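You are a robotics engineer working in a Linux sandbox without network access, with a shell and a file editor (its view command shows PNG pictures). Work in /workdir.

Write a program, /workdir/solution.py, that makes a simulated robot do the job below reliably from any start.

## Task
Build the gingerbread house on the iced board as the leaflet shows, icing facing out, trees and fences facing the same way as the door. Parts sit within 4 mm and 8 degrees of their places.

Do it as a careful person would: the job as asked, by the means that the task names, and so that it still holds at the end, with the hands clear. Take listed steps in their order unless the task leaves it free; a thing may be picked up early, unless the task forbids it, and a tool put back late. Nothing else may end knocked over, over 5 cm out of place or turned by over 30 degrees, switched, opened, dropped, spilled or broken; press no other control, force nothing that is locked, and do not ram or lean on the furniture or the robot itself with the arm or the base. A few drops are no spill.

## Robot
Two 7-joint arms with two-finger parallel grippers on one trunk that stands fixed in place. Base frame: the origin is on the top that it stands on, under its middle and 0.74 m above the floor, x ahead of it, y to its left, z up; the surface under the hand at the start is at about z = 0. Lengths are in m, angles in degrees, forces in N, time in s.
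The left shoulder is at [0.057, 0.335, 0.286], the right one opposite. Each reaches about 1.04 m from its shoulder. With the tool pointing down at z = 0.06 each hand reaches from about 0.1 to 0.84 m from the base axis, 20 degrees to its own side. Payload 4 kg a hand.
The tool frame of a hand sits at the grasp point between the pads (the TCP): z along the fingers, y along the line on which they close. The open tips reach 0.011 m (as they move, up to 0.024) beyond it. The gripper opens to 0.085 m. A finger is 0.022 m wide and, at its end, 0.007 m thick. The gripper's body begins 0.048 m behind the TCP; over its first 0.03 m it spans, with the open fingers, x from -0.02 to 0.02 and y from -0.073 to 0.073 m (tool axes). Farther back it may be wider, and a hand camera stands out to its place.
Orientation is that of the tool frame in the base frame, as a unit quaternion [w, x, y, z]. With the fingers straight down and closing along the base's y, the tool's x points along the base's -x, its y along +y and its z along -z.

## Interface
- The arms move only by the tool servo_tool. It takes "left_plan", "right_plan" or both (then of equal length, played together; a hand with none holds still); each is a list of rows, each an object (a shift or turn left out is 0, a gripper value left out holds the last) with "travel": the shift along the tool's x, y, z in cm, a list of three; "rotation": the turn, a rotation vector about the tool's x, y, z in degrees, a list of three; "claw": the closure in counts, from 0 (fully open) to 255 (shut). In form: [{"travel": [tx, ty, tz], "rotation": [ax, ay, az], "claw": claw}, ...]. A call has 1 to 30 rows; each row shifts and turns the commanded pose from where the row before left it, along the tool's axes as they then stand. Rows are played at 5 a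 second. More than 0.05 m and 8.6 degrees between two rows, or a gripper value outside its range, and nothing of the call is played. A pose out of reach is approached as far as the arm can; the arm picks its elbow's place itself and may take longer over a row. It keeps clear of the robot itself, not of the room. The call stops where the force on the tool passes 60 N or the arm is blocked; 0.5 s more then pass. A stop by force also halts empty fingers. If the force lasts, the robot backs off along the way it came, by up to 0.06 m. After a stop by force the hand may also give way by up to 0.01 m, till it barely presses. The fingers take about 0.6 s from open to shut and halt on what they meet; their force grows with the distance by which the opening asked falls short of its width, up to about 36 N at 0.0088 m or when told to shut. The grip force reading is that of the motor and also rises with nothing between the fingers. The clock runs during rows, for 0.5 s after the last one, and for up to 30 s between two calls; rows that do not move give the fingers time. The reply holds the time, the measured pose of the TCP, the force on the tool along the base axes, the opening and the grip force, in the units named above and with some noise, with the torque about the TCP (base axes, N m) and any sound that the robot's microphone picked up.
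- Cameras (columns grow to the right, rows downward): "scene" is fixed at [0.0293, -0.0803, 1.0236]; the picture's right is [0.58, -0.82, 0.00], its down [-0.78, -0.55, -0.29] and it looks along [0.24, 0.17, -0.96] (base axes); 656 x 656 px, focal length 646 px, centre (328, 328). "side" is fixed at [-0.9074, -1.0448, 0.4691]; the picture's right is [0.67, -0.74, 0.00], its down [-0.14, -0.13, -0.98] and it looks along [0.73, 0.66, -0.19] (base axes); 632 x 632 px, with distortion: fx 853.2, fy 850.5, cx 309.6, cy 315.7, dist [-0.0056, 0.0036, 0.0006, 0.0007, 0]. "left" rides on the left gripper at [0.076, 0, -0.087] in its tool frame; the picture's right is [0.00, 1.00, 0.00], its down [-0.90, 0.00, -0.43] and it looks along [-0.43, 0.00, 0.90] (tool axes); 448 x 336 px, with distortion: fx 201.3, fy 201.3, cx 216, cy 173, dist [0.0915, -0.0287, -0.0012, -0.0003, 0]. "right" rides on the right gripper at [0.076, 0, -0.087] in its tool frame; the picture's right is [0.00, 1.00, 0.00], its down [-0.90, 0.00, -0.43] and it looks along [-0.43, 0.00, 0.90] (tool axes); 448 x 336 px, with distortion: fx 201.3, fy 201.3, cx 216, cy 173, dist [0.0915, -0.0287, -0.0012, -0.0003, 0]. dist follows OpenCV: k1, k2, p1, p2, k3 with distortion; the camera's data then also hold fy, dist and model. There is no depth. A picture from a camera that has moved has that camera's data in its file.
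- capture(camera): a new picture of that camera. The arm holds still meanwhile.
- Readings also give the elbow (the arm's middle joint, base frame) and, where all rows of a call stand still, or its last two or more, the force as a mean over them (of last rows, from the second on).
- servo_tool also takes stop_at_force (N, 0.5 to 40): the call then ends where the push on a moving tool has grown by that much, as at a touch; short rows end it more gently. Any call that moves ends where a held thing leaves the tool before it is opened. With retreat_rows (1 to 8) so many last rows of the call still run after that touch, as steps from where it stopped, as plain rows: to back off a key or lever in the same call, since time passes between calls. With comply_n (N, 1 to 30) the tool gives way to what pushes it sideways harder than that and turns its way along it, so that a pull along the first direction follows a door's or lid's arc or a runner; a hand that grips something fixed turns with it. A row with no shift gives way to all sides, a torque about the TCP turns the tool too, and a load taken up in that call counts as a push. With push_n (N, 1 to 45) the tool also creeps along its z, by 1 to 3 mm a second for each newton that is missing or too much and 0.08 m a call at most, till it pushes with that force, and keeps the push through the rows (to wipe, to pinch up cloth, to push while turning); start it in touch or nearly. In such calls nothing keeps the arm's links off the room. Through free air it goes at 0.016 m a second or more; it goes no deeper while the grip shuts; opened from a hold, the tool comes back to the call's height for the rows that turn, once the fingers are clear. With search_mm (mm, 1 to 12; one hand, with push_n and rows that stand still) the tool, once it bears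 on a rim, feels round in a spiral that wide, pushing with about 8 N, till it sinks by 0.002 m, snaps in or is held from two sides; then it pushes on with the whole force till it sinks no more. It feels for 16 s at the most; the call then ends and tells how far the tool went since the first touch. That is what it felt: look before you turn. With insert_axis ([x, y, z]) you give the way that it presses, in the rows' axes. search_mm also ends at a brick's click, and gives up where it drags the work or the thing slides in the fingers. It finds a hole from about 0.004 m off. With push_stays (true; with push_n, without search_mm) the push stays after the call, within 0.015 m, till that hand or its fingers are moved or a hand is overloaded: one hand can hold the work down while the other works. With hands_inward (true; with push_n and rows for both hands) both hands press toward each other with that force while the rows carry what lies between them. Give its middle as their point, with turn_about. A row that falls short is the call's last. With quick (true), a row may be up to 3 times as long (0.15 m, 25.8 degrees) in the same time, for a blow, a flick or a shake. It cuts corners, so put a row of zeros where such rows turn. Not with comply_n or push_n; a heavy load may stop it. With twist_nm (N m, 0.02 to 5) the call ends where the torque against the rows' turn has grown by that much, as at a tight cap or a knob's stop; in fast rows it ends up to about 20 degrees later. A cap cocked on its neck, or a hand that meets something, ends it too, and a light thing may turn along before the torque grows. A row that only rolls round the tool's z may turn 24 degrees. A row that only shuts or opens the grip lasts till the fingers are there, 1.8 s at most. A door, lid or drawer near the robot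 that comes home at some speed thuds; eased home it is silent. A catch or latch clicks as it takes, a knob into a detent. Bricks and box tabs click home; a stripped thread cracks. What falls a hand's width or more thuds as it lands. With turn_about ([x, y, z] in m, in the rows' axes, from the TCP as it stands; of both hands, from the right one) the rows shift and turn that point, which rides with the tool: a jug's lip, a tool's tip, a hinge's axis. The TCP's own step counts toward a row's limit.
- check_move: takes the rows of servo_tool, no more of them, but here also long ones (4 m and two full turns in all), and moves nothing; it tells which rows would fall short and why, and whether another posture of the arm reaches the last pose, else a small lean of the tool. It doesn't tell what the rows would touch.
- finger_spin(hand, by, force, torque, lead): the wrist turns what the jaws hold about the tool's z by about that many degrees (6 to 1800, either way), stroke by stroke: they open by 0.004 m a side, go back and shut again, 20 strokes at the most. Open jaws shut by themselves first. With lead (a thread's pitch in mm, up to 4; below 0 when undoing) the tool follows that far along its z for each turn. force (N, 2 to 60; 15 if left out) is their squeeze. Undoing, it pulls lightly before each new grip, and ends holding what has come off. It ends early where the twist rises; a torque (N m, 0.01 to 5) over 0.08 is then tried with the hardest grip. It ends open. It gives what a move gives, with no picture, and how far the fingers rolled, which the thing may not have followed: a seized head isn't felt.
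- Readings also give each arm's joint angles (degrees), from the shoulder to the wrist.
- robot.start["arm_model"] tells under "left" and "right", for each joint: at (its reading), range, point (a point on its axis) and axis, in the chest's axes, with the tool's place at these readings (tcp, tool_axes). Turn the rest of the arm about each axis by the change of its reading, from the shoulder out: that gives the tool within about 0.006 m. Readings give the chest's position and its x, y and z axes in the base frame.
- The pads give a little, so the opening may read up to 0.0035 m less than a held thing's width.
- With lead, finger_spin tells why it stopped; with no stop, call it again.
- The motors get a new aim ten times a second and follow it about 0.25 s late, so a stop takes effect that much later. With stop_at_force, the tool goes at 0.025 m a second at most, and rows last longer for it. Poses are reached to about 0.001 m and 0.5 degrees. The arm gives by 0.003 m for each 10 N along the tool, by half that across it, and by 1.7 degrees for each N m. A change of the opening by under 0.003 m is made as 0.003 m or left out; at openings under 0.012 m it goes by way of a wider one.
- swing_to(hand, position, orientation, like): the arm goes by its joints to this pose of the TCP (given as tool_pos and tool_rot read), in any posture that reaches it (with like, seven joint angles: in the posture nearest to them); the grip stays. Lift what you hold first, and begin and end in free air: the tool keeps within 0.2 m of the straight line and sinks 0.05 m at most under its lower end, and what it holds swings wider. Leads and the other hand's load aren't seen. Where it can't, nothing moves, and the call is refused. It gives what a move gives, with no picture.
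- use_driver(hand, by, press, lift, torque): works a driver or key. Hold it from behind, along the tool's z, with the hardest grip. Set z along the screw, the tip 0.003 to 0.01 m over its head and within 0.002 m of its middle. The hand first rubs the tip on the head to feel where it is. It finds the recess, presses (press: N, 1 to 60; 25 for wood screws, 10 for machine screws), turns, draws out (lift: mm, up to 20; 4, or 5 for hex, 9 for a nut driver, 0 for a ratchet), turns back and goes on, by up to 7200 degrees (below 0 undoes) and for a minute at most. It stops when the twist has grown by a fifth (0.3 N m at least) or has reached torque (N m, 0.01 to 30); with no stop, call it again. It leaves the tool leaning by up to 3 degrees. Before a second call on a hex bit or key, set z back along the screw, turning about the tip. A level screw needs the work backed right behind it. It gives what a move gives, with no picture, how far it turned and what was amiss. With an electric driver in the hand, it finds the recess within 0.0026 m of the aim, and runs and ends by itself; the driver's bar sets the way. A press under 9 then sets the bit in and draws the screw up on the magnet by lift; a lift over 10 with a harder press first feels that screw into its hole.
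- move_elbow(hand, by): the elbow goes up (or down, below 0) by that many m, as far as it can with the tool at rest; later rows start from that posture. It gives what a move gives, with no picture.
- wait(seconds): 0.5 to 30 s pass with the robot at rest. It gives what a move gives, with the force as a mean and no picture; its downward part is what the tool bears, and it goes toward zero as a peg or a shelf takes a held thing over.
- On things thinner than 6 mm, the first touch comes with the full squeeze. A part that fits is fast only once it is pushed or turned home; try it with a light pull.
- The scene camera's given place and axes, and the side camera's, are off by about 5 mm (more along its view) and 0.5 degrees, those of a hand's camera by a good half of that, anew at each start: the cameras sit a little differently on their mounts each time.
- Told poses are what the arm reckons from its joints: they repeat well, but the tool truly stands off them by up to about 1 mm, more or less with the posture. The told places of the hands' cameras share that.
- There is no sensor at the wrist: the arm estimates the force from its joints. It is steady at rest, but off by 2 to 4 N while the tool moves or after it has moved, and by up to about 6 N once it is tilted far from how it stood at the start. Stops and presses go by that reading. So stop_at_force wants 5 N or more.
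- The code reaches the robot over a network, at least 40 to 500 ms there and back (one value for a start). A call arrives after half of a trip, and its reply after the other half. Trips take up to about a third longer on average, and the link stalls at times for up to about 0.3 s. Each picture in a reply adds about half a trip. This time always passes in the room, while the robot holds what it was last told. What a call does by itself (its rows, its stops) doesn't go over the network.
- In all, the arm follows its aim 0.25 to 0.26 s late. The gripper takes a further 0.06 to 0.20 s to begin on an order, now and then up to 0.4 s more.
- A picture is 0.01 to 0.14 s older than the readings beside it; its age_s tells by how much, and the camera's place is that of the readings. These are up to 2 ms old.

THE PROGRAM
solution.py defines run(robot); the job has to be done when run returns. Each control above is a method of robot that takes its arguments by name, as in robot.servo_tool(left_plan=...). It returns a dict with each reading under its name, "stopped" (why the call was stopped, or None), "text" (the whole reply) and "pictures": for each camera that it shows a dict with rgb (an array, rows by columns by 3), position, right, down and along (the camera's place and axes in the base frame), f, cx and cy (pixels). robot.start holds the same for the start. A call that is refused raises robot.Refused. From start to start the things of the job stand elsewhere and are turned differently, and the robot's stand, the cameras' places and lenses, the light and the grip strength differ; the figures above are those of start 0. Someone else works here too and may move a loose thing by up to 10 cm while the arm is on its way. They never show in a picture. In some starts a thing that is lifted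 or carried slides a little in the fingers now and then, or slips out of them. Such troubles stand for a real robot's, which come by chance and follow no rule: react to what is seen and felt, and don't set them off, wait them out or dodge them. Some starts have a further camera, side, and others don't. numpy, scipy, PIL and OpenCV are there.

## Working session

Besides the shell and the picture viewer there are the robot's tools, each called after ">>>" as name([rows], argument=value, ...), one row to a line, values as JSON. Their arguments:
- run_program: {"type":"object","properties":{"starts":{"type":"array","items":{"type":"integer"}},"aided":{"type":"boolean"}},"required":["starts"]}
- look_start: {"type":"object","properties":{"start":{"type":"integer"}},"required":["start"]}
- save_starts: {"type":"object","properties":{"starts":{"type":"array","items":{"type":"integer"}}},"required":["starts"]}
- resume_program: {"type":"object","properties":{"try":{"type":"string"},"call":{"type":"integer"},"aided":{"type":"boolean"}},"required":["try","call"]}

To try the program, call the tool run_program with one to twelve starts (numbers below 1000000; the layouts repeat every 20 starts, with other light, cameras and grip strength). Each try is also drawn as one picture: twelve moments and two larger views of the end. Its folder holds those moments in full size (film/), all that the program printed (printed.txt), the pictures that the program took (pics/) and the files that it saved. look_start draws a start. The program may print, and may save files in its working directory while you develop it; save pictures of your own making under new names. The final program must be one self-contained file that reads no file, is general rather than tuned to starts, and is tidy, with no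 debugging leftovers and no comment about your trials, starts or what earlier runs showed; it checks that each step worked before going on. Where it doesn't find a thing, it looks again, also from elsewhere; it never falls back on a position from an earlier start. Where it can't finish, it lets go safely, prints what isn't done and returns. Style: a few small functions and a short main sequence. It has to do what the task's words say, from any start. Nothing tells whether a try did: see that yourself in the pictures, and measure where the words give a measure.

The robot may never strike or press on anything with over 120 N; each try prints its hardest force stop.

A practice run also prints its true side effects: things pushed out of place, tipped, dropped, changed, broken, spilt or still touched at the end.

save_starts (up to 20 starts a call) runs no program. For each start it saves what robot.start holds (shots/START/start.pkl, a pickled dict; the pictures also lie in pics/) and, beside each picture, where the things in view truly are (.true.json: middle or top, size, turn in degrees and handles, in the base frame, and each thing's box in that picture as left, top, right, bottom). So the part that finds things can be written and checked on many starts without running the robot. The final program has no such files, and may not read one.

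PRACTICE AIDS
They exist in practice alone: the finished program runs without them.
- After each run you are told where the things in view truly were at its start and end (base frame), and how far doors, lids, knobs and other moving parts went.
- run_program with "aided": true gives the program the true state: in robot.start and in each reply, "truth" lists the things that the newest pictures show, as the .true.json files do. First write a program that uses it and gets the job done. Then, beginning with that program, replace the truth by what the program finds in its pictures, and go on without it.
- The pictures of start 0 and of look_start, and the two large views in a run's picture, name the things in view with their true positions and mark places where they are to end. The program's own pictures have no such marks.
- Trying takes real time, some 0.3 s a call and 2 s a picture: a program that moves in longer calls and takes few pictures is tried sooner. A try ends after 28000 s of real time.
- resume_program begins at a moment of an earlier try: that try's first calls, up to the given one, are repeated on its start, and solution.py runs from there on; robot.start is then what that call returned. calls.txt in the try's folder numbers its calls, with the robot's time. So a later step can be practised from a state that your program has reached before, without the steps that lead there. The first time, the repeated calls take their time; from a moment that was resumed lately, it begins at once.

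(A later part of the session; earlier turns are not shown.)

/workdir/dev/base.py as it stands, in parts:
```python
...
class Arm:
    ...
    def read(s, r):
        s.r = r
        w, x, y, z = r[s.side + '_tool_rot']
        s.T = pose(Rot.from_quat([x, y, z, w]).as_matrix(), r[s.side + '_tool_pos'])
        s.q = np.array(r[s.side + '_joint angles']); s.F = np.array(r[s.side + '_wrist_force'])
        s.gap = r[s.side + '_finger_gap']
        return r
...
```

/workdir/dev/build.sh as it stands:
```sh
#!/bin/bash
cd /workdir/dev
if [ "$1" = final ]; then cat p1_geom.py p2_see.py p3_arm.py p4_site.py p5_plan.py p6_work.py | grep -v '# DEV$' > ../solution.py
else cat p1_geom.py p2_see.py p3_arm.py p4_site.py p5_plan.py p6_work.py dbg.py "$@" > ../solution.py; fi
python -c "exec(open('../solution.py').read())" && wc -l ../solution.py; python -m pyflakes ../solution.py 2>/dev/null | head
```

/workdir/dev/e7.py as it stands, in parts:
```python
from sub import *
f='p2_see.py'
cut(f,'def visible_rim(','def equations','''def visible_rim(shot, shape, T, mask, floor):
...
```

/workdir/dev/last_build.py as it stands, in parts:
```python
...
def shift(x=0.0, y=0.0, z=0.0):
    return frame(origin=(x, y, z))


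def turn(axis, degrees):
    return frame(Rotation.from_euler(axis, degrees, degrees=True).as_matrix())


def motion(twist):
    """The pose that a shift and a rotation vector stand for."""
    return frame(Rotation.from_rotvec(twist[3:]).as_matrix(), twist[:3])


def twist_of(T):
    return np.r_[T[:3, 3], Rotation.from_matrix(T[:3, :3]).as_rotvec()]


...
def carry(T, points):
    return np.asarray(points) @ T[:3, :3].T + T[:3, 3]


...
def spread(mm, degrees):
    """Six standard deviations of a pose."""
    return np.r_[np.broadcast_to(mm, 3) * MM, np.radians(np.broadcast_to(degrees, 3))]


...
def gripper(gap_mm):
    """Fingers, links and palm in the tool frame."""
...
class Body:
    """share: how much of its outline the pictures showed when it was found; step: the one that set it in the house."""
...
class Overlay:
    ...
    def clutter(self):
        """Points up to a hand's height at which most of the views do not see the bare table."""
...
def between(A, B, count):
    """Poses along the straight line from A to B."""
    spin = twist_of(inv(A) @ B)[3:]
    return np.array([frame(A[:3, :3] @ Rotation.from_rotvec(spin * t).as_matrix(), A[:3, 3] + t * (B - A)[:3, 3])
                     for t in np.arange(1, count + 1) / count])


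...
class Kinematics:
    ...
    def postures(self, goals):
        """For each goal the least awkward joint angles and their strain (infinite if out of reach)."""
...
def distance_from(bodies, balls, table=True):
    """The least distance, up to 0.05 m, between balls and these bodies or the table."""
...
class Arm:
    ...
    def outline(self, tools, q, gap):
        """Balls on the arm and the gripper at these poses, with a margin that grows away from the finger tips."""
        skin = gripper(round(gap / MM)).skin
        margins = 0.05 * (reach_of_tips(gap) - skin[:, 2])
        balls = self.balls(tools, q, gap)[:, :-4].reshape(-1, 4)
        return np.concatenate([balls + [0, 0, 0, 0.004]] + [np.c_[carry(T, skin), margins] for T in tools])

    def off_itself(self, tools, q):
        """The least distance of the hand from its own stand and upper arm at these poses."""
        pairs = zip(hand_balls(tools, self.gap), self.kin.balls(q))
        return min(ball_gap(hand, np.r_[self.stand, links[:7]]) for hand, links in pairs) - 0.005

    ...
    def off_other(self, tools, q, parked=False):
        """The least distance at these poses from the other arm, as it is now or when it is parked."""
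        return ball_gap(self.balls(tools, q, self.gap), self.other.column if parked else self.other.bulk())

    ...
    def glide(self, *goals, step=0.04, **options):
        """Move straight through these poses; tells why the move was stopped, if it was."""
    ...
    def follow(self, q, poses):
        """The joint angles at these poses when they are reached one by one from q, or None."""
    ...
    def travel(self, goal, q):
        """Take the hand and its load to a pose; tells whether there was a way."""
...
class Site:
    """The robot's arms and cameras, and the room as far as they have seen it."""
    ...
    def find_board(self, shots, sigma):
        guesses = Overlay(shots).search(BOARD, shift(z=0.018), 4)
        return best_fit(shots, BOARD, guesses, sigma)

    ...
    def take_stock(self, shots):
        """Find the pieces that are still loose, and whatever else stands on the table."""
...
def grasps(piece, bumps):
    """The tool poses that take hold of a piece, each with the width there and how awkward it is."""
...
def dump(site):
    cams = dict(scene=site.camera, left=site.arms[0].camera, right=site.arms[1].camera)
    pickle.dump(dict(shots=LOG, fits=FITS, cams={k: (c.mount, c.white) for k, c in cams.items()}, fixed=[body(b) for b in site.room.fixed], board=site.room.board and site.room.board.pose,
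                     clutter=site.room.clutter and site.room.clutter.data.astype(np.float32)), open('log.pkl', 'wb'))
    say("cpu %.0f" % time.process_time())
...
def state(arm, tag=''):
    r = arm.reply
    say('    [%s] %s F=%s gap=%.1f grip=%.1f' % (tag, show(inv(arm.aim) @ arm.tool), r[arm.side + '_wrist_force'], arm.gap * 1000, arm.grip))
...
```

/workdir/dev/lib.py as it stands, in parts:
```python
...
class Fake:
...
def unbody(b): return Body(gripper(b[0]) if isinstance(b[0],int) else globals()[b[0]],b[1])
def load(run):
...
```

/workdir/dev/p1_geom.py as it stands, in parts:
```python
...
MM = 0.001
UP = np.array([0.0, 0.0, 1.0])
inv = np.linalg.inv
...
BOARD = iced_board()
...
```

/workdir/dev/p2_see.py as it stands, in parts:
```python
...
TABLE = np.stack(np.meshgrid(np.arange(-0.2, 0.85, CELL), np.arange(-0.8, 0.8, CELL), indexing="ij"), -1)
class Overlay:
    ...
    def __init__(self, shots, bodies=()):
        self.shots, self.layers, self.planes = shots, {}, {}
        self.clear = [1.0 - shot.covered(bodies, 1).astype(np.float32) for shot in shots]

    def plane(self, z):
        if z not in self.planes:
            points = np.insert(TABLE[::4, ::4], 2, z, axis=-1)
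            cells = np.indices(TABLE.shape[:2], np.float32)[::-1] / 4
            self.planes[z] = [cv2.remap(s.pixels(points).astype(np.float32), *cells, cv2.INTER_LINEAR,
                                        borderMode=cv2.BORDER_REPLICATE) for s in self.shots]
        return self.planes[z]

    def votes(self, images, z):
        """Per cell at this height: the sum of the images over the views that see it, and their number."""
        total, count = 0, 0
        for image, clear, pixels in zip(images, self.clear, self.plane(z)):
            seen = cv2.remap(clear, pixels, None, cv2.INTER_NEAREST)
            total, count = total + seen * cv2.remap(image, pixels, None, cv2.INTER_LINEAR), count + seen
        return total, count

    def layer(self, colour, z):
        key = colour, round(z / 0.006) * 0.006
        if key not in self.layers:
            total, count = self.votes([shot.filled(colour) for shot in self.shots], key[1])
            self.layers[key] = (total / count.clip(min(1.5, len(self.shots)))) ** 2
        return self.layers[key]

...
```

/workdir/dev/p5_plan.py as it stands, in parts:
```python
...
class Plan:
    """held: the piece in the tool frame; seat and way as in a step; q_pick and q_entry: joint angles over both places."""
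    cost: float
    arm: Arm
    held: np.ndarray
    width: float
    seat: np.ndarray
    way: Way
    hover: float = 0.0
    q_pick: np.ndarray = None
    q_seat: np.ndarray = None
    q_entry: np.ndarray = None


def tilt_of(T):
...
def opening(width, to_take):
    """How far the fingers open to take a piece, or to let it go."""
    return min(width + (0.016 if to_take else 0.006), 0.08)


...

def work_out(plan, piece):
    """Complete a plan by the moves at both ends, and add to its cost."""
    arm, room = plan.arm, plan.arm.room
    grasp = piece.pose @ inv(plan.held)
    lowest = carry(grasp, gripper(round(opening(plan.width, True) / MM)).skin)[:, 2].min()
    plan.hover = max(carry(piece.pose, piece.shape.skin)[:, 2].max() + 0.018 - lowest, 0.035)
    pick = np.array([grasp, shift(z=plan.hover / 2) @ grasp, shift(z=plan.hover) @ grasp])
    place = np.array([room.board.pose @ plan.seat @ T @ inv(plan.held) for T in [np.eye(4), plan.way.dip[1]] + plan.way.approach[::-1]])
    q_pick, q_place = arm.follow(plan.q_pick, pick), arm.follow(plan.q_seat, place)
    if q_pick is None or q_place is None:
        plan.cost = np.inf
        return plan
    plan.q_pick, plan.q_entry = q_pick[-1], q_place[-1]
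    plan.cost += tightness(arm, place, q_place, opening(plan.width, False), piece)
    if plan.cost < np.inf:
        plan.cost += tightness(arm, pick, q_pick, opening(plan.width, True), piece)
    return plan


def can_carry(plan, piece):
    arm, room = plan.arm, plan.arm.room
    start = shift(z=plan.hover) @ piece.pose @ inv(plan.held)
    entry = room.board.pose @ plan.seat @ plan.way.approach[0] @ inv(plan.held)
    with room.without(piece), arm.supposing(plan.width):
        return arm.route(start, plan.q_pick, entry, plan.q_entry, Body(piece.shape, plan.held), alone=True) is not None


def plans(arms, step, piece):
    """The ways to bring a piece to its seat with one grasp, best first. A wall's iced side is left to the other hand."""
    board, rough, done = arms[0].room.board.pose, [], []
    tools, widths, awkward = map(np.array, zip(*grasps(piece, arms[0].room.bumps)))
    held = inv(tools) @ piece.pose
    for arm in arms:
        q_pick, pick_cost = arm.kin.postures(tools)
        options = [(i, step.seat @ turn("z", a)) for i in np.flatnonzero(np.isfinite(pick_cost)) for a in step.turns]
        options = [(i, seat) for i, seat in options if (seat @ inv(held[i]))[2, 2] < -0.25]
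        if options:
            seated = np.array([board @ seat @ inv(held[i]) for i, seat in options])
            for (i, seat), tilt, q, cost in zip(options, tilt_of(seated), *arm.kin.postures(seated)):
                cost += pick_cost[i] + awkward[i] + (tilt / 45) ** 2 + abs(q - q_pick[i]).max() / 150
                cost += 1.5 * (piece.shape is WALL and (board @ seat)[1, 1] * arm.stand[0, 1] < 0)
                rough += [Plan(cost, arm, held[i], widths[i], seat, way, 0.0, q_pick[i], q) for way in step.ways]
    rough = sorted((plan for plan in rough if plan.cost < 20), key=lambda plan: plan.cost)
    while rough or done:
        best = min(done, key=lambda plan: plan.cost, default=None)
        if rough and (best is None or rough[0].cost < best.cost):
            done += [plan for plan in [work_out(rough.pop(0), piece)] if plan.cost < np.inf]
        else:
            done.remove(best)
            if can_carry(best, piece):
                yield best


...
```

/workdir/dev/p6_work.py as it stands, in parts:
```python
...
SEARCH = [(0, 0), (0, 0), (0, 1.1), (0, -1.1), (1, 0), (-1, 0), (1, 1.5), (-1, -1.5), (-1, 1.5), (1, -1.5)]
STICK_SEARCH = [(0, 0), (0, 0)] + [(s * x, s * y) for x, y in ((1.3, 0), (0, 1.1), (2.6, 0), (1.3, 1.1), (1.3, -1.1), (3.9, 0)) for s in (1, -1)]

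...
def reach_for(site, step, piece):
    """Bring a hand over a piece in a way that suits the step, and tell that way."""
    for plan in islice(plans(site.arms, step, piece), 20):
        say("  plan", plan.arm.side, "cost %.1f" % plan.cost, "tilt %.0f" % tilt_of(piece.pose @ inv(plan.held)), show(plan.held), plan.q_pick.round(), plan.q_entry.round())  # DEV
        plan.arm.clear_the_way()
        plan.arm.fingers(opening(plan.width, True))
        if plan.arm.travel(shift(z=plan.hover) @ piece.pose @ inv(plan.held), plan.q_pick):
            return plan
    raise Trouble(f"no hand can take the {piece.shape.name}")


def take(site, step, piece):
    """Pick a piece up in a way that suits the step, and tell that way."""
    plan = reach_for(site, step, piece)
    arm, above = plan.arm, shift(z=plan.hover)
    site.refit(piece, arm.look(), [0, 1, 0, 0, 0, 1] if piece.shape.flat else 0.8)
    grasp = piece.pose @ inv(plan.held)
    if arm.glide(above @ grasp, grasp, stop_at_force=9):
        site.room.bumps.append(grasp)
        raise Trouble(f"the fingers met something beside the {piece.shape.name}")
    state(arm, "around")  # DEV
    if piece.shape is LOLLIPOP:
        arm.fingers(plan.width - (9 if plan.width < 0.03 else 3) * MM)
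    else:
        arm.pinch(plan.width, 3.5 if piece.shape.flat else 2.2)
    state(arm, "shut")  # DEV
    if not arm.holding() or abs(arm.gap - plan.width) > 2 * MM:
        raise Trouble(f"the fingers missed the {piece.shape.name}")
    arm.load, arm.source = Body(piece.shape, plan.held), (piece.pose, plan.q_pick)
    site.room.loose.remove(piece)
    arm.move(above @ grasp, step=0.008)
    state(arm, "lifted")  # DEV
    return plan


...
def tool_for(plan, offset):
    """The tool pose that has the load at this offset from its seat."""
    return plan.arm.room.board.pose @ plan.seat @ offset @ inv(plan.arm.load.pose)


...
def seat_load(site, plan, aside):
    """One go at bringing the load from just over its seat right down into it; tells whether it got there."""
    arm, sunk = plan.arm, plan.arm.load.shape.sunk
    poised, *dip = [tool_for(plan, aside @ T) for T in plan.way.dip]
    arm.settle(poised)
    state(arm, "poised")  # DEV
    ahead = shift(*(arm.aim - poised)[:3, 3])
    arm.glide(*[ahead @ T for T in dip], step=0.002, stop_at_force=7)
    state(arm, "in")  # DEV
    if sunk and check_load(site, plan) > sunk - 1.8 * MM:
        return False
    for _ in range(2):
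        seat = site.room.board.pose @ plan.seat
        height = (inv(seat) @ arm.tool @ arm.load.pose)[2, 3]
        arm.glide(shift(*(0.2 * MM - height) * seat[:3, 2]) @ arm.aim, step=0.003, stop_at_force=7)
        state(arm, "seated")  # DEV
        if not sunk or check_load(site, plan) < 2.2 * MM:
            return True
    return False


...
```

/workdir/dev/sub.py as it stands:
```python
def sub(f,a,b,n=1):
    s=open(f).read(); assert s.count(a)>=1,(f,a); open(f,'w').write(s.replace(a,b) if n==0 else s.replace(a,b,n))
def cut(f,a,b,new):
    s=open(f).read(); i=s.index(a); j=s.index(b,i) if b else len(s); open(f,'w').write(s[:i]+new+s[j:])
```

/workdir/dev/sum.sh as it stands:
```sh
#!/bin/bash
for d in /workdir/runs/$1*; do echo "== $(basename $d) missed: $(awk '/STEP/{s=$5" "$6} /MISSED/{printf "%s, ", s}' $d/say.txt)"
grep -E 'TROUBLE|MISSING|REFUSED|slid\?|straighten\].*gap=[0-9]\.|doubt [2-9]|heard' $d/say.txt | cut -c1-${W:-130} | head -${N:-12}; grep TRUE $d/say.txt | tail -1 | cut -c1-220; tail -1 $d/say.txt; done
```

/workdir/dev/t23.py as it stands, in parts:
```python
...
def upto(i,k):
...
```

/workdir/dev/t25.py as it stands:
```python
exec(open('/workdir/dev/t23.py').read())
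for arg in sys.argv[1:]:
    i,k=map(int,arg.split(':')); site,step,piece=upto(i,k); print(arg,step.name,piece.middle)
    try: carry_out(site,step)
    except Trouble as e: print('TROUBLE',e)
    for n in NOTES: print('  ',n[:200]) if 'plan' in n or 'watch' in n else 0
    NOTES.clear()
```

```bash
cd /workdir/dev; cat > e10.py <<'E'
from sub import *
f='p5_plan.py'
sub(f,'''    """held: the piece in the tool frame; seat and way as in a step; q_pick and q_entry: joint angles over both places."""''',
'''    """held: the piece in the tool frame; seat and way as in a step; above: the shift by which the piece is lifted;
    q_pick, q_seat and q_entry: joint angles over the piece, at its seat and over its seat."""''')
sub(f,'''    hover: float = 0.0
    q_pick: np.ndarray = None
    q_seat: np.ndarray = None
    q_entry: np.ndarray = None
''','''    q_pick: np.ndarray
    q_seat: np.ndarray
    q_entry: np.ndarray = None
    above: np.ndarray = None
''')
cut(f,'def work_out(plan, piece):','    plan.q_pick, plan.q_entry = q_pick[-1]','''def lift_for(room, piece, grasp, width):
    """The shift that lifts a piece free: straight up or, from under something, back along the fingers; or None."""
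    skin = carry(piece.pose, piece.shape.skin)
    lowest = carry(grasp, gripper(round(opening(width, True) / MM)).skin)[:, 2].min()
    height = max(skin[:, 2].max() + 0.018 - lowest, 0.035)
    for way in [UP] if piece.shape.flat else [UP, grasp[:3, 2] / grasp[2, 2]]:
        if distance_from(room.fixed, np.insert(skin[::5] + height * way, 3, 0.004, 1)) > 0:
            return shift(*height * way)
    return None


def work_out(plan, piece):
    """Complete a plan by the moves at both ends, and add to its cost; tells whether they can be made."""
    arm, room = plan.arm, plan.arm.room
    grasp = piece.pose @ inv(plan.held)
    plan.above = lift_for(room, piece, grasp, plan.width)
    if plan.above is None:
        return False
    pick = np.array([grasp, *between(grasp, plan.above @ grasp, 2)])
    place = np.array([room.board.pose @ plan.seat @ T @ inv(plan.held) for T in [np.eye(4), plan.way.dip[1]] + plan.way.approach[::-1]])
    q_pick, q_place = arm.follow(plan.q_pick, pick), arm.follow(plan.q_seat, place)
    if q_pick is None or q_place is None:
        return False
''')
sub(f,'''opening(plan.width, True), piece)
    return plan
''','''opening(plan.width, True), piece)
    return plan.cost < np.inf
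''')
sub(f,'start = shift(z=plan.hover) @ piece.pose','start = plan.above @ piece.pose')
sub(f,'seat, way, 0.0, q_pick[i], q)','seat, way, q_pick[i], q)')
sub(f,'done += [plan for plan in [work_out(rough.pop(0), piece)] if plan.cost < np.inf]','''plan = rough.pop(0)
            if work_out(plan, piece):
                done.append(plan)''')
f='p6_work.py'
sub(f,'plan.arm.travel(shift(z=plan.hover) @ piece.pose','plan.arm.travel(plan.above @ piece.pose')
sub(f,'arm, above = plan.arm, shift(z=plan.hover)','arm, above = plan.arm, plan.above')
cut(f,'STICK_SEARCH = ','\n','STICK_SEARCH = [(0.75 * k ** 0.5 * np.cos(2.4 * k), 0.4 * k ** 0.5 * np.sin(2.4 * k)) for k in range(32)]')
cut(f,'''        seat = site.room.board.pose @ plan.seat
        height''','        state(arm, "seated")','''        offset = inv(site.room.board.pose @ plan.seat) @ arm.tool @ arm.load.pose
        level = motion(twist_of(offset) * [0, 0, 0, 0, -arm.load.shape.flat, 0])
        goal = tool_for(plan, shift(z=0.2 * MM - offset[2, 3]) @ offset @ level)
        arm.glide(goal @ inv(arm.tool) @ arm.aim, step=0.003, stop_at_force=7)
''')
E
python e10.py; ./build.sh; grep -n 'hover' p*.py; OMP_NUM_THREADS=1 python t25.py 12:9 0:10 2>&1 | cut -c1-150
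```

```text
1908 ../solution.py
12:9 lollipop [ 0.09 -0.    0.01]
  lookouts 60 [np.float64(2.2), np.float64(2.7), np.float64(2.8), np.float64(2.9), np.float64(2.9)] worker [0.23 0.09 0.11] [ 100.   44.   15.   95.  
     plan right cost 7.8 tilt 30 [ -9.33 -33.45  15.14] ypr [164.3  -59.05 103.55] [ 44.  44. -28. 113.  -6.  45. 132.] [-45.  42. -39. 128.  19.  48.
     plan right cost 5.9 tilt 44 [-31.23   0.    61.54] ypr [  0. -38. 180.] [ 39.  43.   9. 124.  18.  54.  14.] [ 100.   44.   15.   95.   28.   61.
     watch doubt 2.20 [ 0.01 -0.08  0.11] [ 44.  30.  -6. 105.  -7.  48. 146.]
0:10 left fence [ 0.35 -0.17  0.02]
  lookouts 60 [np.float64(1.2), np.float64(1.3), np.float64(1.5), np.float64(1.6), np.float64(1.7)] worker [0.25 0.05 0.09] [ 47.  27. -14. 120.  14. 
     plan left cost 2.7 tilt 0 [-12.     0.    46.93] ypr [  0.   0. 180.] [61. 49.  1. 73. -1. 58. 55.] [ 48.  27. -13. 120.  14.  39.  22.]
     watch doubt 1.16 [0.15 0.04 0.07] [  40.   60.  -25.   57.    1.   79. -123.]
```

>>> run_program(starts=[24,27,28,29,30,31], aided=true)

```text
start 24: the program did not end by itself; ended at 115 s after 44 calls; force stops 0; side effects: none; picture: runs/026_start24/film.png
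truly, at the start (base frame, m): iced board middle [0.391, -0.034, 0.009], turned -85.0 degrees; door gable middle [0.404, 0.189, 0.059], turned -90.0 degrees; window gable middle [0.403, 0.329, 0.059], turned -90.0 degrees; gingerbread wall middle [0.343, 0.328, 0.038], turned -90.0 degrees; biscuit tree middle [0.381, -0.213, 0.041], turned -85.0 degrees; biscuit fence middle [0.324, -0.246, 0.025], turned -85.0 degrees; gingerbread wall middle [0.344, 0.188, 0.038], turned -90.0 degrees; biscuit tree middle [0.388, -0.289, 0.041], turned -85.0 degrees; biscuit fence middle [0.332, -0.346, 0.025], turned -85.0 degrees; red lollipop middle [0.513, -0.325, 0.008], turned 113.0 degrees; roof slab middle [0.242, 0.359, 0.012], turned -156.0 degrees; roof slab middle [0.23, 0.174, 0.012], turned 136.0 degrees; biscuit chimney middle [0.183, -0.325, 0.019], turned 82.0 degrees; biscuit rack middle [0.374, 0.258, 0.009], turned -90.0 degrees; gingerbread leaflet middle [0.629, -0.03, 0.133], turned -90.0 degrees; biscuit rack middle [0.358, -0.294, 0.009], turned -85.0 degrees
truly, at the end (base frame, m): iced board middle [0.391, -0.034, 0.009], turned -85.0 degrees; door gable middle [0.404, 0.189, 0.059], turned -90.0 degrees; window gable middle [0.403, 0.329, 0.059], turned -90.0 degrees; gingerbread wall middle [0.343, 0.328, 0.038], turned -90.0 degrees; biscuit tree middle [0.381, -0.213, 0.041], turned -85.0 degrees; biscuit fence middle [0.324, -0.246, 0.025], turned -85.0 degrees; gingerbread wall middle [0.344, 0.188, 0.038], turned -90.0 degrees; biscuit tree middle [0.388, -0.289, 0.041], turned -85.0 degrees; biscuit fence middle [0.332, -0.346, 0.025], turned -85.0 degrees; red lollipop middle [0.513, -0.325, 0.008], turned 113.0 degrees; roof slab middle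 [0.242, 0.359, 0.012], turned -156.0 degrees; roof slab middle [0.23, 0.174, 0.012], turned 136.0 degrees; biscuit chimney middle [0.183, -0.325, 0.019], turned 82.0 degrees; piston rod middle [0.275, -0.54, 0.05], turned -90.0 degrees; biscuit rack middle [0.374, 0.258, 0.009], turned -90.0 degrees; star disc middle [0.275, -0.468, 0.033], turned -90.0 degrees

start 27: the program did not end by itself; ended at 91 s after 46 calls; force stops 0; side effects: none; picture: runs/026_start27/film.png
truly, at the start (base frame, m): iced board middle [0.35, 0.03, 0.009], turned -88.0 degrees; door gable middle [0.371, 0.221, 0.059], turned -101.0 degrees; window gable middle [0.399, 0.358, 0.059], turned -101.0 degrees; gingerbread wall middle [0.34, 0.37, 0.038], turned -101.0 degrees; biscuit tree middle [0.389, -0.113, 0.041], turned -84.0 degrees; biscuit fence middle [0.332, -0.147, 0.025], turned -84.0 degrees; gingerbread wall middle [0.313, 0.232, 0.038], turned -101.0 degrees; biscuit tree middle [0.397, -0.188, 0.041], turned -84.0 degrees; biscuit fence middle [0.343, -0.247, 0.025], turned -84.0 degrees; red lollipop middle [0.111, -0.09, 0.008], turned 142.0 degrees; roof slab middle [0.198, 0.38, 0.012], turned -83.0 degrees; roof slab middle [0.062, 0.119, 0.012], turned 96.0 degrees; biscuit chimney middle [0.143, -0.237, 0.019], turned -171.0 degrees; gingerbread leaflet middle [0.579, 0.066, 0.133], turned -91.0 degrees; biscuit rack middle [0.368, -0.194, 0.009], turned -84.0 degrees; biscuit rack middle [0.356, 0.295, 0.009], turned -101.0 degrees
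truly, at the end (base frame, m): iced board middle [0.35, 0.03, 0.009], turned -88.0 degrees; door gable middle [0.371, 0.221, 0.059], turned -101.0 degrees; window gable middle [0.399, 0.358, 0.059], turned -101.0 degrees; gingerbread wall middle [0.34, 0.37, 0.038], turned -101.0 degrees; biscuit tree middle [0.389, -0.113, 0.041], turned -84.0 degrees; biscuit fence middle [0.332, -0.147, 0.025], turned -84.0 degrees; gingerbread wall middle [0.313, 0.232, 0.038], turned -101.0 degrees; biscuit tree middle [0.397, -0.188, 0.041], turned -84.0 degrees; biscuit fence middle [0.343, -0.247, 0.025], turned -84.0 degrees; red lollipop middle [0.111, -0.09, 0.008], turned 142.0 degrees; roof slab middle [0.198, 0.38, 0.012], turned -83.0 degrees; roof slab middle [0.062, 0.119, 0.012], turned 96.0 degrees; biscuit chimney middle [0.143, -0.237, 0.019], turned -171.0 degrees; biscuit rack middle [0.356, 0.295, 0.009], turned -101.0 degrees; piston rod middle [0.225, -0.49, 0.05], turned -90.0 degrees; press foot middle [0.315, -0.62, 0.013], turned -90.0 degrees

start 28: the program ran to its end; ended at 1529 s after 618 calls; force stops 0; side effects: none; picture: runs/026_start28/film.png
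truly, at the start (base frame, m): iced board middle [0.362, -0.119, 0.009], turned -89.0 degrees; door gable middle [0.464, 0.089, 0.059], turned -91.0 degrees; window gable middle [0.466, 0.229, 0.059], turned -91.0 degrees; gingerbread wall middle [0.406, 0.23, 0.038], turned -91.0 degrees; biscuit tree middle [0.415, -0.282, 0.041], turned -90.0 degrees; biscuit fence middle [0.355, -0.31, 0.025], turned -90.0 degrees; gingerbread wall middle [0.404, 0.09, 0.038], turned -91.0 degrees; biscuit tree middle [0.415, -0.358, 0.041], turned -90.0 degrees; biscuit fence middle [0.355, -0.41, 0.025], turned -90.0 degrees; red lollipop middle [0.195, -0.311, 0.008], turned -103.0 degrees; roof slab middle [0.185, 0.227, 0.012], turned -18.0 degrees; roof slab middle [0.134, 0.051, 0.012], turned 63.0 degrees; biscuit chimney middle [0.484, -0.28, 0.019], turned -174.0 degrees; biscuit rack middle [0.385, -0.36, 0.009], turned -90.0 degrees; gingerbread leaflet middle [0.617, -0.173, 0.133], turned -91.0 degrees; chilled dough log middle [0.415, -0.55, 0.04], turned -90.0 degrees
truly, at the end (base frame, m): iced board middle [0.362, -0.119, 0.009], turned -89.0 degrees; door gable middle [0.352, -0.119, 0.059], turned -89.0 degrees; window gable middle [0.442, -0.117, 0.059], turned 91.0 degrees; gingerbread wall middle [0.398, -0.16, 0.038], turned 1.0 degrees; biscuit tree middle [0.308, -0.055, 0.041], turned -89.0 degrees; biscuit fence middle [0.266, -0.069, 0.025], turned -89.0 degrees; gingerbread wall middle [0.397, -0.077, 0.038], turned -178.0 degrees; biscuit tree middle [0.312, -0.186, 0.041], turned -88.0 degrees; biscuit fence middle [0.27, -0.173, 0.025], turned -89.0 degrees; red lollipop middle [0.309, -0.146, 0.04], turned 76.0 degrees; roof slab middle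 [0.398, -0.153, 0.098], turned 91.0 degrees; roof slab middle [0.397, -0.084, 0.098], turned 91.0 degrees; biscuit chimney middle [0.397, -0.118, 0.128], turned 91.0 degrees; piston rod middle [0.275, -0.64, 0.05], turned -90.0 degrees; star disc middle [0.275, -0.568, 0.033], turned -90.0 degrees; parts holder middle [0.275, -0.6, 0.016], turned -90.0 degrees
1529 #618 p158 cpu 333
The house is built.

start 29: the program ran to its end; ended at 1060 s after 434 calls; force stops 0; side effects: none; picture: runs/026_start29/film.png
truly, at the start (base frame, m): iced board middle [0.387, -0.13, 0.009], turned -91.0 degrees; door gable middle [0.483, 0.085, 0.059], turned -89.0 degrees; window gable middle [0.479, 0.225, 0.059], turned -89.0 degrees; gingerbread wall middle [0.419, 0.224, 0.038], turned -89.0 degrees; biscuit tree middle [0.472, -0.303, 0.041], turned -91.0 degrees; biscuit fence middle [0.412, -0.33, 0.025], turned -91.0 degrees; gingerbread wall middle [0.423, 0.084, 0.038], turned -89.0 degrees; biscuit tree middle [0.472, -0.379, 0.041], turned -91.0 degrees; biscuit fence middle [0.411, -0.43, 0.025], turned -91.0 degrees; red lollipop middle [0.196, -0.16, 0.008], turned -175.0 degrees; roof slab middle [0.183, 0.214, 0.012], turned 135.0 degrees; roof slab middle [0.244, 0.025, 0.012], turned -83.0 degrees; biscuit chimney middle [0.128, -0.181, 0.019], turned 90.0 degrees; gingerbread leaflet middle [0.629, -0.13, 0.133], turned -90.0 degrees; biscuit rack middle [0.441, -0.38, 0.009], turned -91.0 degrees; biscuit rack middle [0.451, 0.154, 0.009], turned -89.0 degrees
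truly, at the end (base frame, m): iced board middle [0.387, -0.13, 0.009], turned -91.0 degrees; door gable middle [0.377, -0.13, 0.059], turned -91.0 degrees; window gable middle [0.467, -0.131, 0.059], turned 89.0 degrees; gingerbread wall middle [0.422, -0.172, 0.038], turned 0.0 degrees; biscuit tree middle [0.472, -0.303, 0.041], turned -91.0 degrees; biscuit fence middle [0.412, -0.33, 0.025], turned -91.0 degrees; gingerbread wall middle [0.422, -0.089, 0.038], turned 180.0 degrees; biscuit tree middle [0.472, -0.379, 0.041], turned -91.0 degrees; biscuit fence middle [0.411, -0.43, 0.025], turned -91.0 degrees; red lollipop middle [0.196, -0.16, 0.008], turned -175.0 degrees; roof slab middle [0.117, 0.257, 0.012], turned 135.0 degrees; roof slab middle [0.422, -0.096, 0.098], turned -91.0 degrees; biscuit chimney middle [0.128, -0.181, 0.019], turned 90.0 degrees; piston rod middle [0.275, -0.64, 0.05], turned -90.0 degrees; star disc middle [0.275, -0.568, 0.033], turned -90.0 degrees; parts holder middle [0.275, -0.6, 0.016], turned -90.0 degrees
right roof slab: the roof slab is not where it was
right roof slab: no hand can take the roof slab
right roof slab: no hand can take the roof slab
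right roof slab: no hand can take the roof slab
1060 #434 p127 cpu 281
Not done: right roof slab, chimney, left tree, right tree, lollipop, left fence, right fence

start 30: the program ran to its end; ended at 1459 s after 614 calls; force stops 0; side effects: none; picture: runs/026_start30/film.png
truly, at the start (base frame, m): iced board middle [0.404, 0.02, 0.009], turned -90.0 degrees; door gable middle [0.453, 0.206, 0.059], turned -91.0 degrees; window gable middle [0.456, 0.346, 0.059], turned -91.0 degrees; gingerbread wall middle [0.396, 0.347, 0.038], turned -91.0 degrees; biscuit tree middle [0.405, -0.135, 0.041], turned -104.0 degrees; biscuit fence middle [0.34, -0.148, 0.025], turned -104.0 degrees; gingerbread wall middle [0.393, 0.207, 0.038], turned -91.0 degrees; biscuit tree middle [0.386, -0.209, 0.041], turned -104.0 degrees; biscuit fence middle [0.315, -0.245, 0.025], turned -104.0 degrees; red lollipop middle [0.35, -0.358, 0.008], turned -11.0 degrees; roof slab middle [0.226, 0.352, 0.012], turned -136.0 degrees; roof slab middle [0.134, 0.179, 0.012], turned -106.0 degrees; biscuit chimney middle [0.475, -0.339, 0.019], turned 5.0 degrees; chilled dough log middle [0.415, -0.4, 0.04], turned -90.0 degrees; biscuit rack middle [0.357, -0.204, 0.009], turned -104.0 degrees; gingerbread leaflet middle [0.629, 0.02, 0.133], turned -90.0 degrees
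truly, at the end (base frame, m): iced board middle [0.404, 0.022, 0.009], turned -90.0 degrees; door gable middle [0.394, 0.022, 0.059], turned -91.0 degrees; window gable middle [0.484, 0.021, 0.059], turned 89.0 degrees; gingerbread wall middle [0.438, -0.02, 0.038], turned 0.0 degrees; biscuit tree middle [0.352, 0.089, 0.041], turned -90.0 degrees; biscuit fence middle [0.311, 0.075, 0.025], turned -90.0 degrees; gingerbread wall middle [0.439, 0.063, 0.038], turned 180.0 degrees; biscuit tree middle [0.351, -0.044, 0.041], turned -90.0 degrees; biscuit fence middle [0.31, -0.029, 0.025], turned -90.0 degrees; red lollipop middle [0.352, -0.004, 0.04], turned 51.0 degrees; roof slab middle [0.439, -0.013, 0.098], turned -91.0 degrees; roof slab middle [0.439, 0.056, 0.098], turned -91.0 degrees; biscuit chimney middle [0.437, 0.021, 0.128], turned 89.0 degrees; piston rod middle [0.275, -0.49, 0.05], turned -90.0 degrees; white piston middle [0.275, -0.73, 0.014], turned -90.0 degrees; press foot middle [0.365, -0.62, 0.013], turned -90.0 degrees
 916 #396 p99   !! right stopped in row 12 (right hand): the force on the tool changed by as much as was asked
1458 #614 p156 cpu 280
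The house is built.

start 31: the program ran to its end; ended at 1562 s after 632 calls; force stops 0; side effects: none; picture: runs/026_start31/film.png
truly, at the start (base frame, m): iced board middle [0.335, 0.025, 0.009], turned -94.0 degrees; door gable middle [0.446, 0.223, 0.059], turned -99.0 degrees; window gable middle [0.468, 0.362, 0.059], turned -99.0 degrees; gingerbread wall middle [0.409, 0.371, 0.038], turned -99.0 degrees; biscuit tree middle [0.329, -0.149, 0.041], turned -87.0 degrees; biscuit fence middle [0.271, -0.181, 0.025], turned -87.0 degrees; gingerbread wall middle [0.387, 0.233, 0.038], turned -99.0 degrees; biscuit tree middle [0.333, -0.225, 0.041], turned -87.0 degrees; biscuit fence middle [0.277, -0.281, 0.025], turned -87.0 degrees; red lollipop middle [0.421, -0.211, 0.008], turned -136.0 degrees; roof slab middle [0.26, 0.366, 0.012], turned 78.0 degrees; roof slab middle [0.238, 0.244, 0.012], turned -113.0 degrees; biscuit chimney middle [0.103, -0.048, 0.019], turned -30.0 degrees; biscuit rack middle [0.428, 0.297, 0.009], turned -99.0 degrees; gingerbread leaflet middle [0.616, 0.04, 0.133], turned -91.0 degrees; biscuit rack middle [0.304, -0.229, 0.009], turned -87.0 degrees
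truly, at the end (base frame, m): iced board middle [0.335, 0.025, 0.009], turned -94.0 degrees; door gable middle [0.325, 0.025, 0.059], turned -94.0 degrees; window gable middle [0.415, 0.019, 0.059], turned 86.0 degrees; gingerbread wall middle [0.368, -0.019, 0.038], turned -4.0 degrees; biscuit tree middle [0.287, 0.094, 0.041], turned -94.0 degrees; biscuit fence middle [0.244, 0.083, 0.025], turned -94.0 degrees; gingerbread wall middle [0.373, 0.063, 0.038], turned 176.0 degrees; biscuit tree middle [0.278, -0.038, 0.041], turned -94.0 degrees; biscuit fence middle [0.237, -0.02, 0.025], turned -94.0 degrees; red lollipop middle [0.281, 0.002, 0.04], turned 70.0 degrees; roof slab middle [0.367, -0.012, 0.098], turned -94.0 degrees; roof slab middle [0.372, 0.057, 0.098], turned -94.0 degrees; biscuit chimney middle [0.37, 0.022, 0.128], turned -94.0 degrees; piston rod middle [0.275, -0.49, 0.05], turned -90.0 degrees; white piston middle [0.275, -0.73, 0.014], turned -90.0 degrees; press foot middle [0.365, -0.62, 0.013], turned -90.0 degrees
1561 #632 p167 cpu 265
The house is built.
```

```bash
cd /workdir/runs; tail -12 026_start24/printed.txt; tail -12 026_start27/printed.txt; ../dev/sum.sh 026 | grep -v slid; awk '/STEP right roof/{f=1} f' 026_start29/say.txt | cut -c1-170 | head -24
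```

```text
== 026_start24 missed: 
  96 #43 p18   found lollipop [ 481.  -338.6    3.8] ypr [25.1 82.1  1.9] 306/329 err [-1.2 -0.4  0.4] tilt 82
== 026_start27 missed: 
  91 #46 p19   face False icing 0.34 red 1.00 seen 0.86
== 026_start28 missed: 
1479 #601 p155   TRUE ga[0 0 1]/0 ga[0 1 1]/0 wa[1 0 0]/0 wa[0 0 0]/0 ro[1 1 0]/40 ro[ 0 -1  0]/40 ch[0 0 0]/0 tr[-1 -1  0]/0 tr[1 0 0]/0 lo[-1  0  0]/4 fe[-1  0  0]/0 fe[1 0 0]/0
1529 #618 p158   PLACED right fence 1.2 mm 0.4 deg [-0.8  0.6  0.9] ypr [0.1 0.1 0.4]
== 026_start29 missed: 
 610 #292 p79 TROUBLE the roof slab is not where it was
 730 #339 p95 TROUBLE no hand can take the roof slab
 882 #385 p111 TROUBLE no hand can take the roof slab
1029 #431 p127 TROUBLE no hand can take the roof slab
 563 #276 p77   TRUE ga[0 0 1]/0 ga[0 0 1]/0 wa[-1  0  0]/0 wa[1 0 0]/0 ro[-1  1  0]/40
1060 #434 p127   PLACED left roof slab 0.9 mm 0.9 deg [ 0.4 -0.9 -0.1] ypr [-0.5 -0.7 -0.3]
== 026_start30 missed: 
1128 #476 p119   watch doubt 2.22 [-0.03 -0.18  0.15] [ 52.  45. -13.  70.   8.  87.  32.]
1391 #595 p153 REFUSED it found no way there; nothing moved [ 71.7  31.6 -27.3  92.8  37.1 113.1  80. ] [ 37. -14.   0. 120.   0. 
1386 #593 p153   TRUE ga[0 0 1]/0 ga[ 0 -1  1]/0 wa[ 0 -1  0]/0 wa[-1 -1  0]/0 ro[0 1 0]/40 ro[ 0 -2  0]/40 ch[-2 -1  0]/0 tr[0 1 0]/0 tr[-1  0  0]/0 lo[0 0 0]/0 fe[1 1 0]/0 fe[0 1 0]/0
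1458 #614 p156   PLACED right fence 1.7 mm 0.8 deg [-0.5  0.7  1.3] ypr [-0.1  0.1 -0.8]
== 026_start31 missed: 
 264 #106 p32 REFUSED it found no way there; nothing moved [ 19.8   1.3 -39.4 103.    1.   76.  127.8] [ 98.  30.  24.  97.  33.  
1248 #502 p130   watch doubt 2.30 [ 0.06 -0.19  0.12] [ 58.  47.   7.  64. -17.  94.  19.]
1497 #612 p164   TRUE ga[ 0 -1  1]/0 ga[0 0 1]/0 wa[ 0 -1  0]/0 wa[1 0 0]/0 ro[0 1 0]/40 ro[-1 -1  0]/40 ch[ 0 -1  0]/0 tr[-1  0  0]/0 tr[-1 -1  0]/0 lo[ 0 -1  0]/0 fe[-1  0  0]/0 fe[-1  0  0]/0
1561 #632 p167   PLACED right fence 1.2 mm 0.2 deg [-0.7 -0.4  0.8] ypr [-0.1 -0.1 -0.2]
 563 #276 p77 STEP right roof slab
 587 #283 p78   refit roof slab [-0.1 -0.   0.1] ypr [ 0.1  0.  -0. ] 168/182 err [ 0.4 -0.3  0.5] tilt 0
 587 #283 p78   plan right cost 4.0 tilt 0 [ 0.   0.  18.1] ypr [-180.    0. -180.] [ 77.  49.   0.  81.  -0.  50. -32.] [ -27.   35.  -25.  120.  -43.   40. -138.]
 610 #292 p79   refit roof slab [ 0.  0. -0.] ypr [-0.  0.  0.] 0/190 err [ 66.3 -43.3   0.5] tilt 0
 610 #292 p79 TROUBLE the roof slab is not where it was
 716 #335 p94 board [ 387.  -130.6   19.2] ypr [-90.5   0.    0. ] 2655/4366
 716 #335 p94   found roof slab [117.4 256.5   0.2] ypr [-134.8    0.1    0. ] 366/429 err [ 0.3 -0.5  0.1] tilt 0
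 716 #335 p94   found fence [ 413.2 -330.9    6.3] ypr [89.3 -0.   0. ] 237/277 err [ 1.2 -0.9  0.3] tilt 0
 716 #335 p94   found fence [ 412.2 -430.3    6.4] ypr [89.6 -0.  -0. ] 228/268 err [ 1.2 -0.3  0.4] tilt 0
 716 #335 p94   found tree [ 472.7 -302.7    6. ] ypr [-89.7   0.1   0.1] 356/460 err [ 0.7  0.3 -0.2] tilt 0
 716 #335 p94   found tree [ 472.  -378.6    6. ] ypr [-89.2   0.1   0. ] 315/427 err [-0.   0.3 -0.2] tilt 0
 716 #335 p94   found chimney [ 128.3 -181.5    0. ] ypr [-91.3   0.    0. ] 103/138 err [ 0.3 -0.5  0.3] tilt 0
 716 #335 p94   found lollipop [ 200.  -194.     4.6] ypr [89.9 82.1 -5.5] 309/310 err [ 0.8 -0.6  1.3] tilt 82
 730 #339 p95   refit roof slab [ 0.  -0.2  0.2] ypr [-0.  0. -0.] 166/179 err [ 0.2 -0.4  0.3] tilt 0
 730 #339 p95 TROUBLE no hand can take the roof slab
 865 #381 p110 board [ 387.1 -130.5   19.3] ypr [-90.4   0.    0. ] 2904/4549
 865 #381 p110   found roof slab [117.1 256.5   0.4] ypr [45.2 -0.2 -0.1] 485/588 err [ 0.  -0.5  0.4] tilt 0
 865 #381 p110   found fence [ 413.  -330.8    6.5] ypr [89.6 -0.  -0. ] 265/307 err [ 1.  -0.8  0.5] tilt 0
 865 #381 p110   found fence [ 412.3 -430.2    6.5] ypr [-90.3   0.    0. ] 198/246 err [ 1.3 -0.2  0.5] tilt 0
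 865 #381 p110   found tree [ 472.9 -302.8    6. ] ypr [90.3 -0.1 -0. ] 373/478 err [ 0.9  0.1 -0.3] tilt 0
 865 #381 p110   found tree [ 472.1 -378.7    6. ] ypr [-89.6   0.1   0.1] 318/412 err [ 0.   0.3 -0.2] tilt 0
 865 #381 p110   found chimney [ 128.9 -181.3   -0.1] ypr [93.1  0.  -0.1] 140/211 err [ 0.8 -0.3  0.2] tilt 0
 865 #381 p110   found lollipop [ 200.1 -193.8    4.5] ypr [89.9 82.1 -5.7] 355/357 err [ 0.9 -0.4  1.1] tilt 82
 882 #385 p111   refit roof slab [ 0.2 -0.   0.1] ypr [-0. -0.  0.] 165/178 err [ 0.1 -0.4  0.5] tilt 0
```

```bash
cd /workdir/runs; ls -la 026_start24 026_start27 | head -30; tail -3 026_start24/calls.txt 026_start27/calls.txt; tail -3 026_start24/say.txt 026_start27/say.txt | cut -c1-150; free -m; cat /sys/fs/cgroup/memory.max /sys/fs/cgroup/memory.peak /sys/fs/cgroup/memory.events 2>/dev/null; dmesg 2>/dev/null | tail -5; ps aux --sort=-rss | head -5
```

```text
026_start24:
total 1200
drwxr-xr-x  4 agent agent    4096 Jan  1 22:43 .
drwxr-xr-x 55 agent agent    4096 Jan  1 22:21 ..
-rw-r--r--  1 agent agent     813 Jan  1  1970 calls.txt
drwxr-xr-x  2 agent agent    4096 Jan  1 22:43 film
-rw-r--r--  1 agent agent 1104464 Jan  1  1970 film.png
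drwxr-xr-x  2 agent agent    4096 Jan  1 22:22 pics
-rw-r--r--  1 agent agent       0 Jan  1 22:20 printed.txt
-rw-r--r--  1 agent agent    1717 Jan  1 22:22 say.txt
-rw-r--r--  1 agent agent   95188 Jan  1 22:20 solution.py

026_start27:
total 1188
drwxr-xr-x  4 agent agent    4096 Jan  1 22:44 .
drwxr-xr-x 55 agent agent    4096 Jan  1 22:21 ..
-rw-r--r--  1 agent agent     849 Jan  1  1970 calls.txt
drwxr-xr-x  2 agent agent    4096 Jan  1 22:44 film
-rw-r--r--  1 agent agent 1091408 Jan  1  1970 film.png
drwxr-xr-x  2 agent agent    4096 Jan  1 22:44 pics
-rw-r--r--  1 agent agent       0 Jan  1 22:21 printed.txt
-rw-r--r--  1 agent agent    1874 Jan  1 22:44 say.txt
-rw-r--r--  1 agent agent   95188 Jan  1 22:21 solution.py
               total        used        free      shared  buff/cache   available
Mem:            3984         357        3374          13         477        3627
Swap:              0           0           0
USER       PID %CPU %MEM    VSZ   RSS TTY      STAT START   TIME COMMAND
root         1  0.4  0.3  66060 13888 ?        S<Ll 13:53   2:28 /process_api --firecracker-init --addr 0.0.0.0:2024 --max-ws-buffer-size 32768 --block-local-connections --log-vsock-port 5002 --control-vsock-port 5001 --listen-vsock-port 2024 --tcp-readiness-only --auth-required
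agent    30928  0.0  0.1   7112  4224 ?        R    23:11   0:00 ps aux --sort=-rss
agent      449  0.0  0.0   6060  3524 ?        Ss   13:53   0:00 bash /dev/fd/3tail: option used in invalid context -- 3
tail: option used in invalid context -- 3
```

```bash
cd /workdir/dev; cat > t33.py <<'E'
exec(open('lib.py').read())
import resource
def rss(t): print(t,resource.getrusage(resource.RUSAGE_SELF).ru_maxrss//1024,'MB', '%.0fs'%time.process_time())
rss('import')
D=pickle.load(open('/workdir/runs/026_start29/log.pkl','rb')); D['shots']=D['shots'][:18]; D['fits']=[]; pickle.dump(D,open('/tmp/log.pkl','wb'))
_g=glob.glob; glob.glob=lambda p:['/tmp/log.pkl'] if 'log.pkl' in p else _g(p)
D,S=load('x'); rss('load')
site=Site(Fake(9)); rss('site'); room=site.room
room.fixed=[unbody(b) for b in D['fixed']]; room.board=Body(BOARD,D['board'])
def error(*a): return ''
def say(*a): pass
site.find_board(S[4:10],spread([9,9,1],[.1,.1,5])); rss('board')
site.take_stock(S[1:]); rss('stock'); print(len(room.loose), len(room.clutter.data))
E
OMP_NUM_THREADS=1 python t33.py
```

```text
import 91 MB 0s
load 141 MB 1s
site 251 MB 2s
board 251 MB 2s
stock 1020 MB 12s
12 113526
```

```bash
cd /workdir/dev; cat > e11.py <<'E'
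from sub import *
f='p2_see.py'
sub(f,'self.shots, self.layers, self.planes = shots, {}, {}','self.shots, self.layers = shots, {}')
cut(f,'    def plane(self, z):','    def layer(self','''    def votes(self, images, z):
        """Per cell at this height: the sum of the images over the views that see it, and their number."""
        total, count = 0, 0
        coarse, cells = np.insert(TABLE[::4, ::4], 2, z, axis=-1), np.indices(TABLE.shape[:2], np.float32)[::-1] / 4
        for shot, image, clear in zip(self.shots, images, self.clear):
            pixels = cv2.remap(shot.pixels(coarse).astype(np.float32), *cells, cv2.INTER_LINEAR, borderMode=cv2.BORDER_REPLICATE)
            seen = cv2.remap(clear, pixels, None, cv2.INTER_NEAREST)
            total, count = total + seen * cv2.remap(image, pixels, None, cv2.INTER_LINEAR), count + seen
        return total, count

''')
E
python e11.py; OMP_NUM_THREADS=1 python t33.py
cat > t34.py <<'E'
exec(open('/workdir/dev/t23.py').read())
site,step,piece=upto(9,5); room=site.room
piece.pose=shift(.117,.257)@turn('z',45)
print(piece.middle)
tools,widths,awk=map(np.array,zip(*grasps(piece,[])))
for arm in site.arms:
    q,c=arm.kin.postures(tools); print(arm.side)
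    for T,qq,cc,w in zip(tools,q,c,widths):
        o=''
        if np.isfinite(cc):
            pick=np.array([T,shift(z=.04)@T]); qp=arm.follow(qq,pick)
            if qp is not None:
                b=arm.outline(pick,qp,.08); o='fixed %.3f itself %.3f other %.3f'%(distance_from(room.fixed,b,False),arm.off_itself(pick,qp),arm.off_other(pick,qp,True))
        print('  ',T[:3,2],T[:3,0],'%.1f'%cc,qq.round() if np.isfinite(cc) else '',o)
E
python t34.py
```

```text
import 91 MB 0s
load 142 MB 0s
site 252 MB 2s
board 252 MB 2s
stock 317 MB 14s
12 113526
[0.12 0.26 0.01]
left
   [ 0.5   0.5  -0.71] [-0.5  -0.5  -0.71] 2.1 [ 87.  61. -36. 142.  55.  54. -46.] fixed -0.016 itself -0.037 other 0.166
   [ 0.35  0.35 -0.87] [-0.61 -0.61 -0.5 ] inf  
   [ 0.18  0.18 -0.97] [-0.68 -0.68 -0.26] inf  
   [ 0.  0. -1.] [-0.71 -0.71 -0.  ] inf  
   [-0.18 -0.18 -0.97] [-0.68 -0.68  0.26] inf  
   [-0.35 -0.35 -0.87] [-0.61 -0.61  0.5 ] inf  
   [-0.5  -0.5  -0.71] [-0.5  -0.5   0.71] inf  
   [ 0.5   0.5  -0.71] [0.5  0.5  0.71] 2.1 [ 87.  61. -36. 142.  55.  54. 134.] fixed -0.016 itself -0.037 other 0.166
   [ 0.35  0.35 -0.87] [0.61 0.61 0.5 ] inf  
   [ 0.18  0.18 -0.97] [0.68 0.68 0.26] inf  
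   [ 0.  0. -1.] [0.71 0.71 0.  ] inf  
   [-0.18 -0.18 -0.97] [ 0.68  0.68 -0.26] inf  
   [-0.35 -0.35 -0.87] [ 0.61  0.61 -0.5 ] inf  
   [-0.5  -0.5  -0.71] [ 0.5   0.5  -0.71] inf  
right
   [ 0.5   0.5  -0.71] [-0.5  -0.5  -0.71] 1.4 [134.  64.  48. 109. -10.  -1. 120.] fixed -0.066 itself 0.323 other -0.032
   [ 0.35  0.35 -0.87] [-0.61 -0.61 -0.5 ] 0.0 [112.  51.  25. 101.  22.  13. 105.] fixed -0.061 itself 0.320 other -0.040
   [ 0.18  0.18 -0.97] [-0.68 -0.68 -0.26] 0.0 [ 95.  50.   8.  89.   9.  31. 127.] fixed 0.038 itself 0.308 other -0.048
   [ 0.  0. -1.] [-0.71 -0.71 -0.  ] 0.1 [ 85.  55.   1.  74.  -1.  51. 141.] fixed 0.050 itself 0.287 other -0.054
   [-0.18 -0.18 -0.97] [-0.68 -0.68  0.26] 0.7 [ 79.  64.  -2.  54.  -7.  74. 147.] fixed 0.050 itself 0.260 other -0.056
   [-0.35 -0.35 -0.87] [-0.61 -0.61  0.5 ] 4.4 [ 76.  79.  -4.  25. -12. 102. 148.] fixed 0.050 itself 0.230 other -0.053
   [-0.5  -0.5  -0.71] [-0.5  -0.5   0.71] inf  
   [ 0.5   0.5  -0.71] [0.5  0.5  0.71] 1.4 [133.  64.  48. 109. -10.  -1. -60.] fixed -0.066 itself 0.340 other -0.032
   [ 0.35  0.35 -0.87] [0.61 0.61 0.5 ] 0.0 [112.  51.  25. 101.  22.  13. -75.] fixed -0.060 itself 0.346 other -0.040
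   [ 0.18  0.18 -0.97] [0.68 0.68 0.26] 0.0 [ 95.  50.   8.  89.   9.  31. -52.] fixed 0.038 itself 0.353 other -0.048
   [ 0.  0. -1.] [0.71 0.71 0.  ] 0.1 [ 85.  55.   1.  74.  -1.  51. -39.] fixed 0.050 itself 0.345 other -0.054
   [-0.18 -0.18 -0.97] [ 0.68  0.68 -0.26] 0.7 [ 79.  64.  -2.  54.  -7.  74. -33.] fixed 0.050 itself 0.313 other -0.056
   [-0.35 -0.35 -0.87] [ 0.61  0.61 -0.5 ] 4.4 [ 76.  79.  -4.  24. -12. 102. -32.] fixed 0.050 itself 0.265 other -0.053
   [-0.5  -0.5  -0.71] [ 0.5   0.5  -0.71] inf  
```

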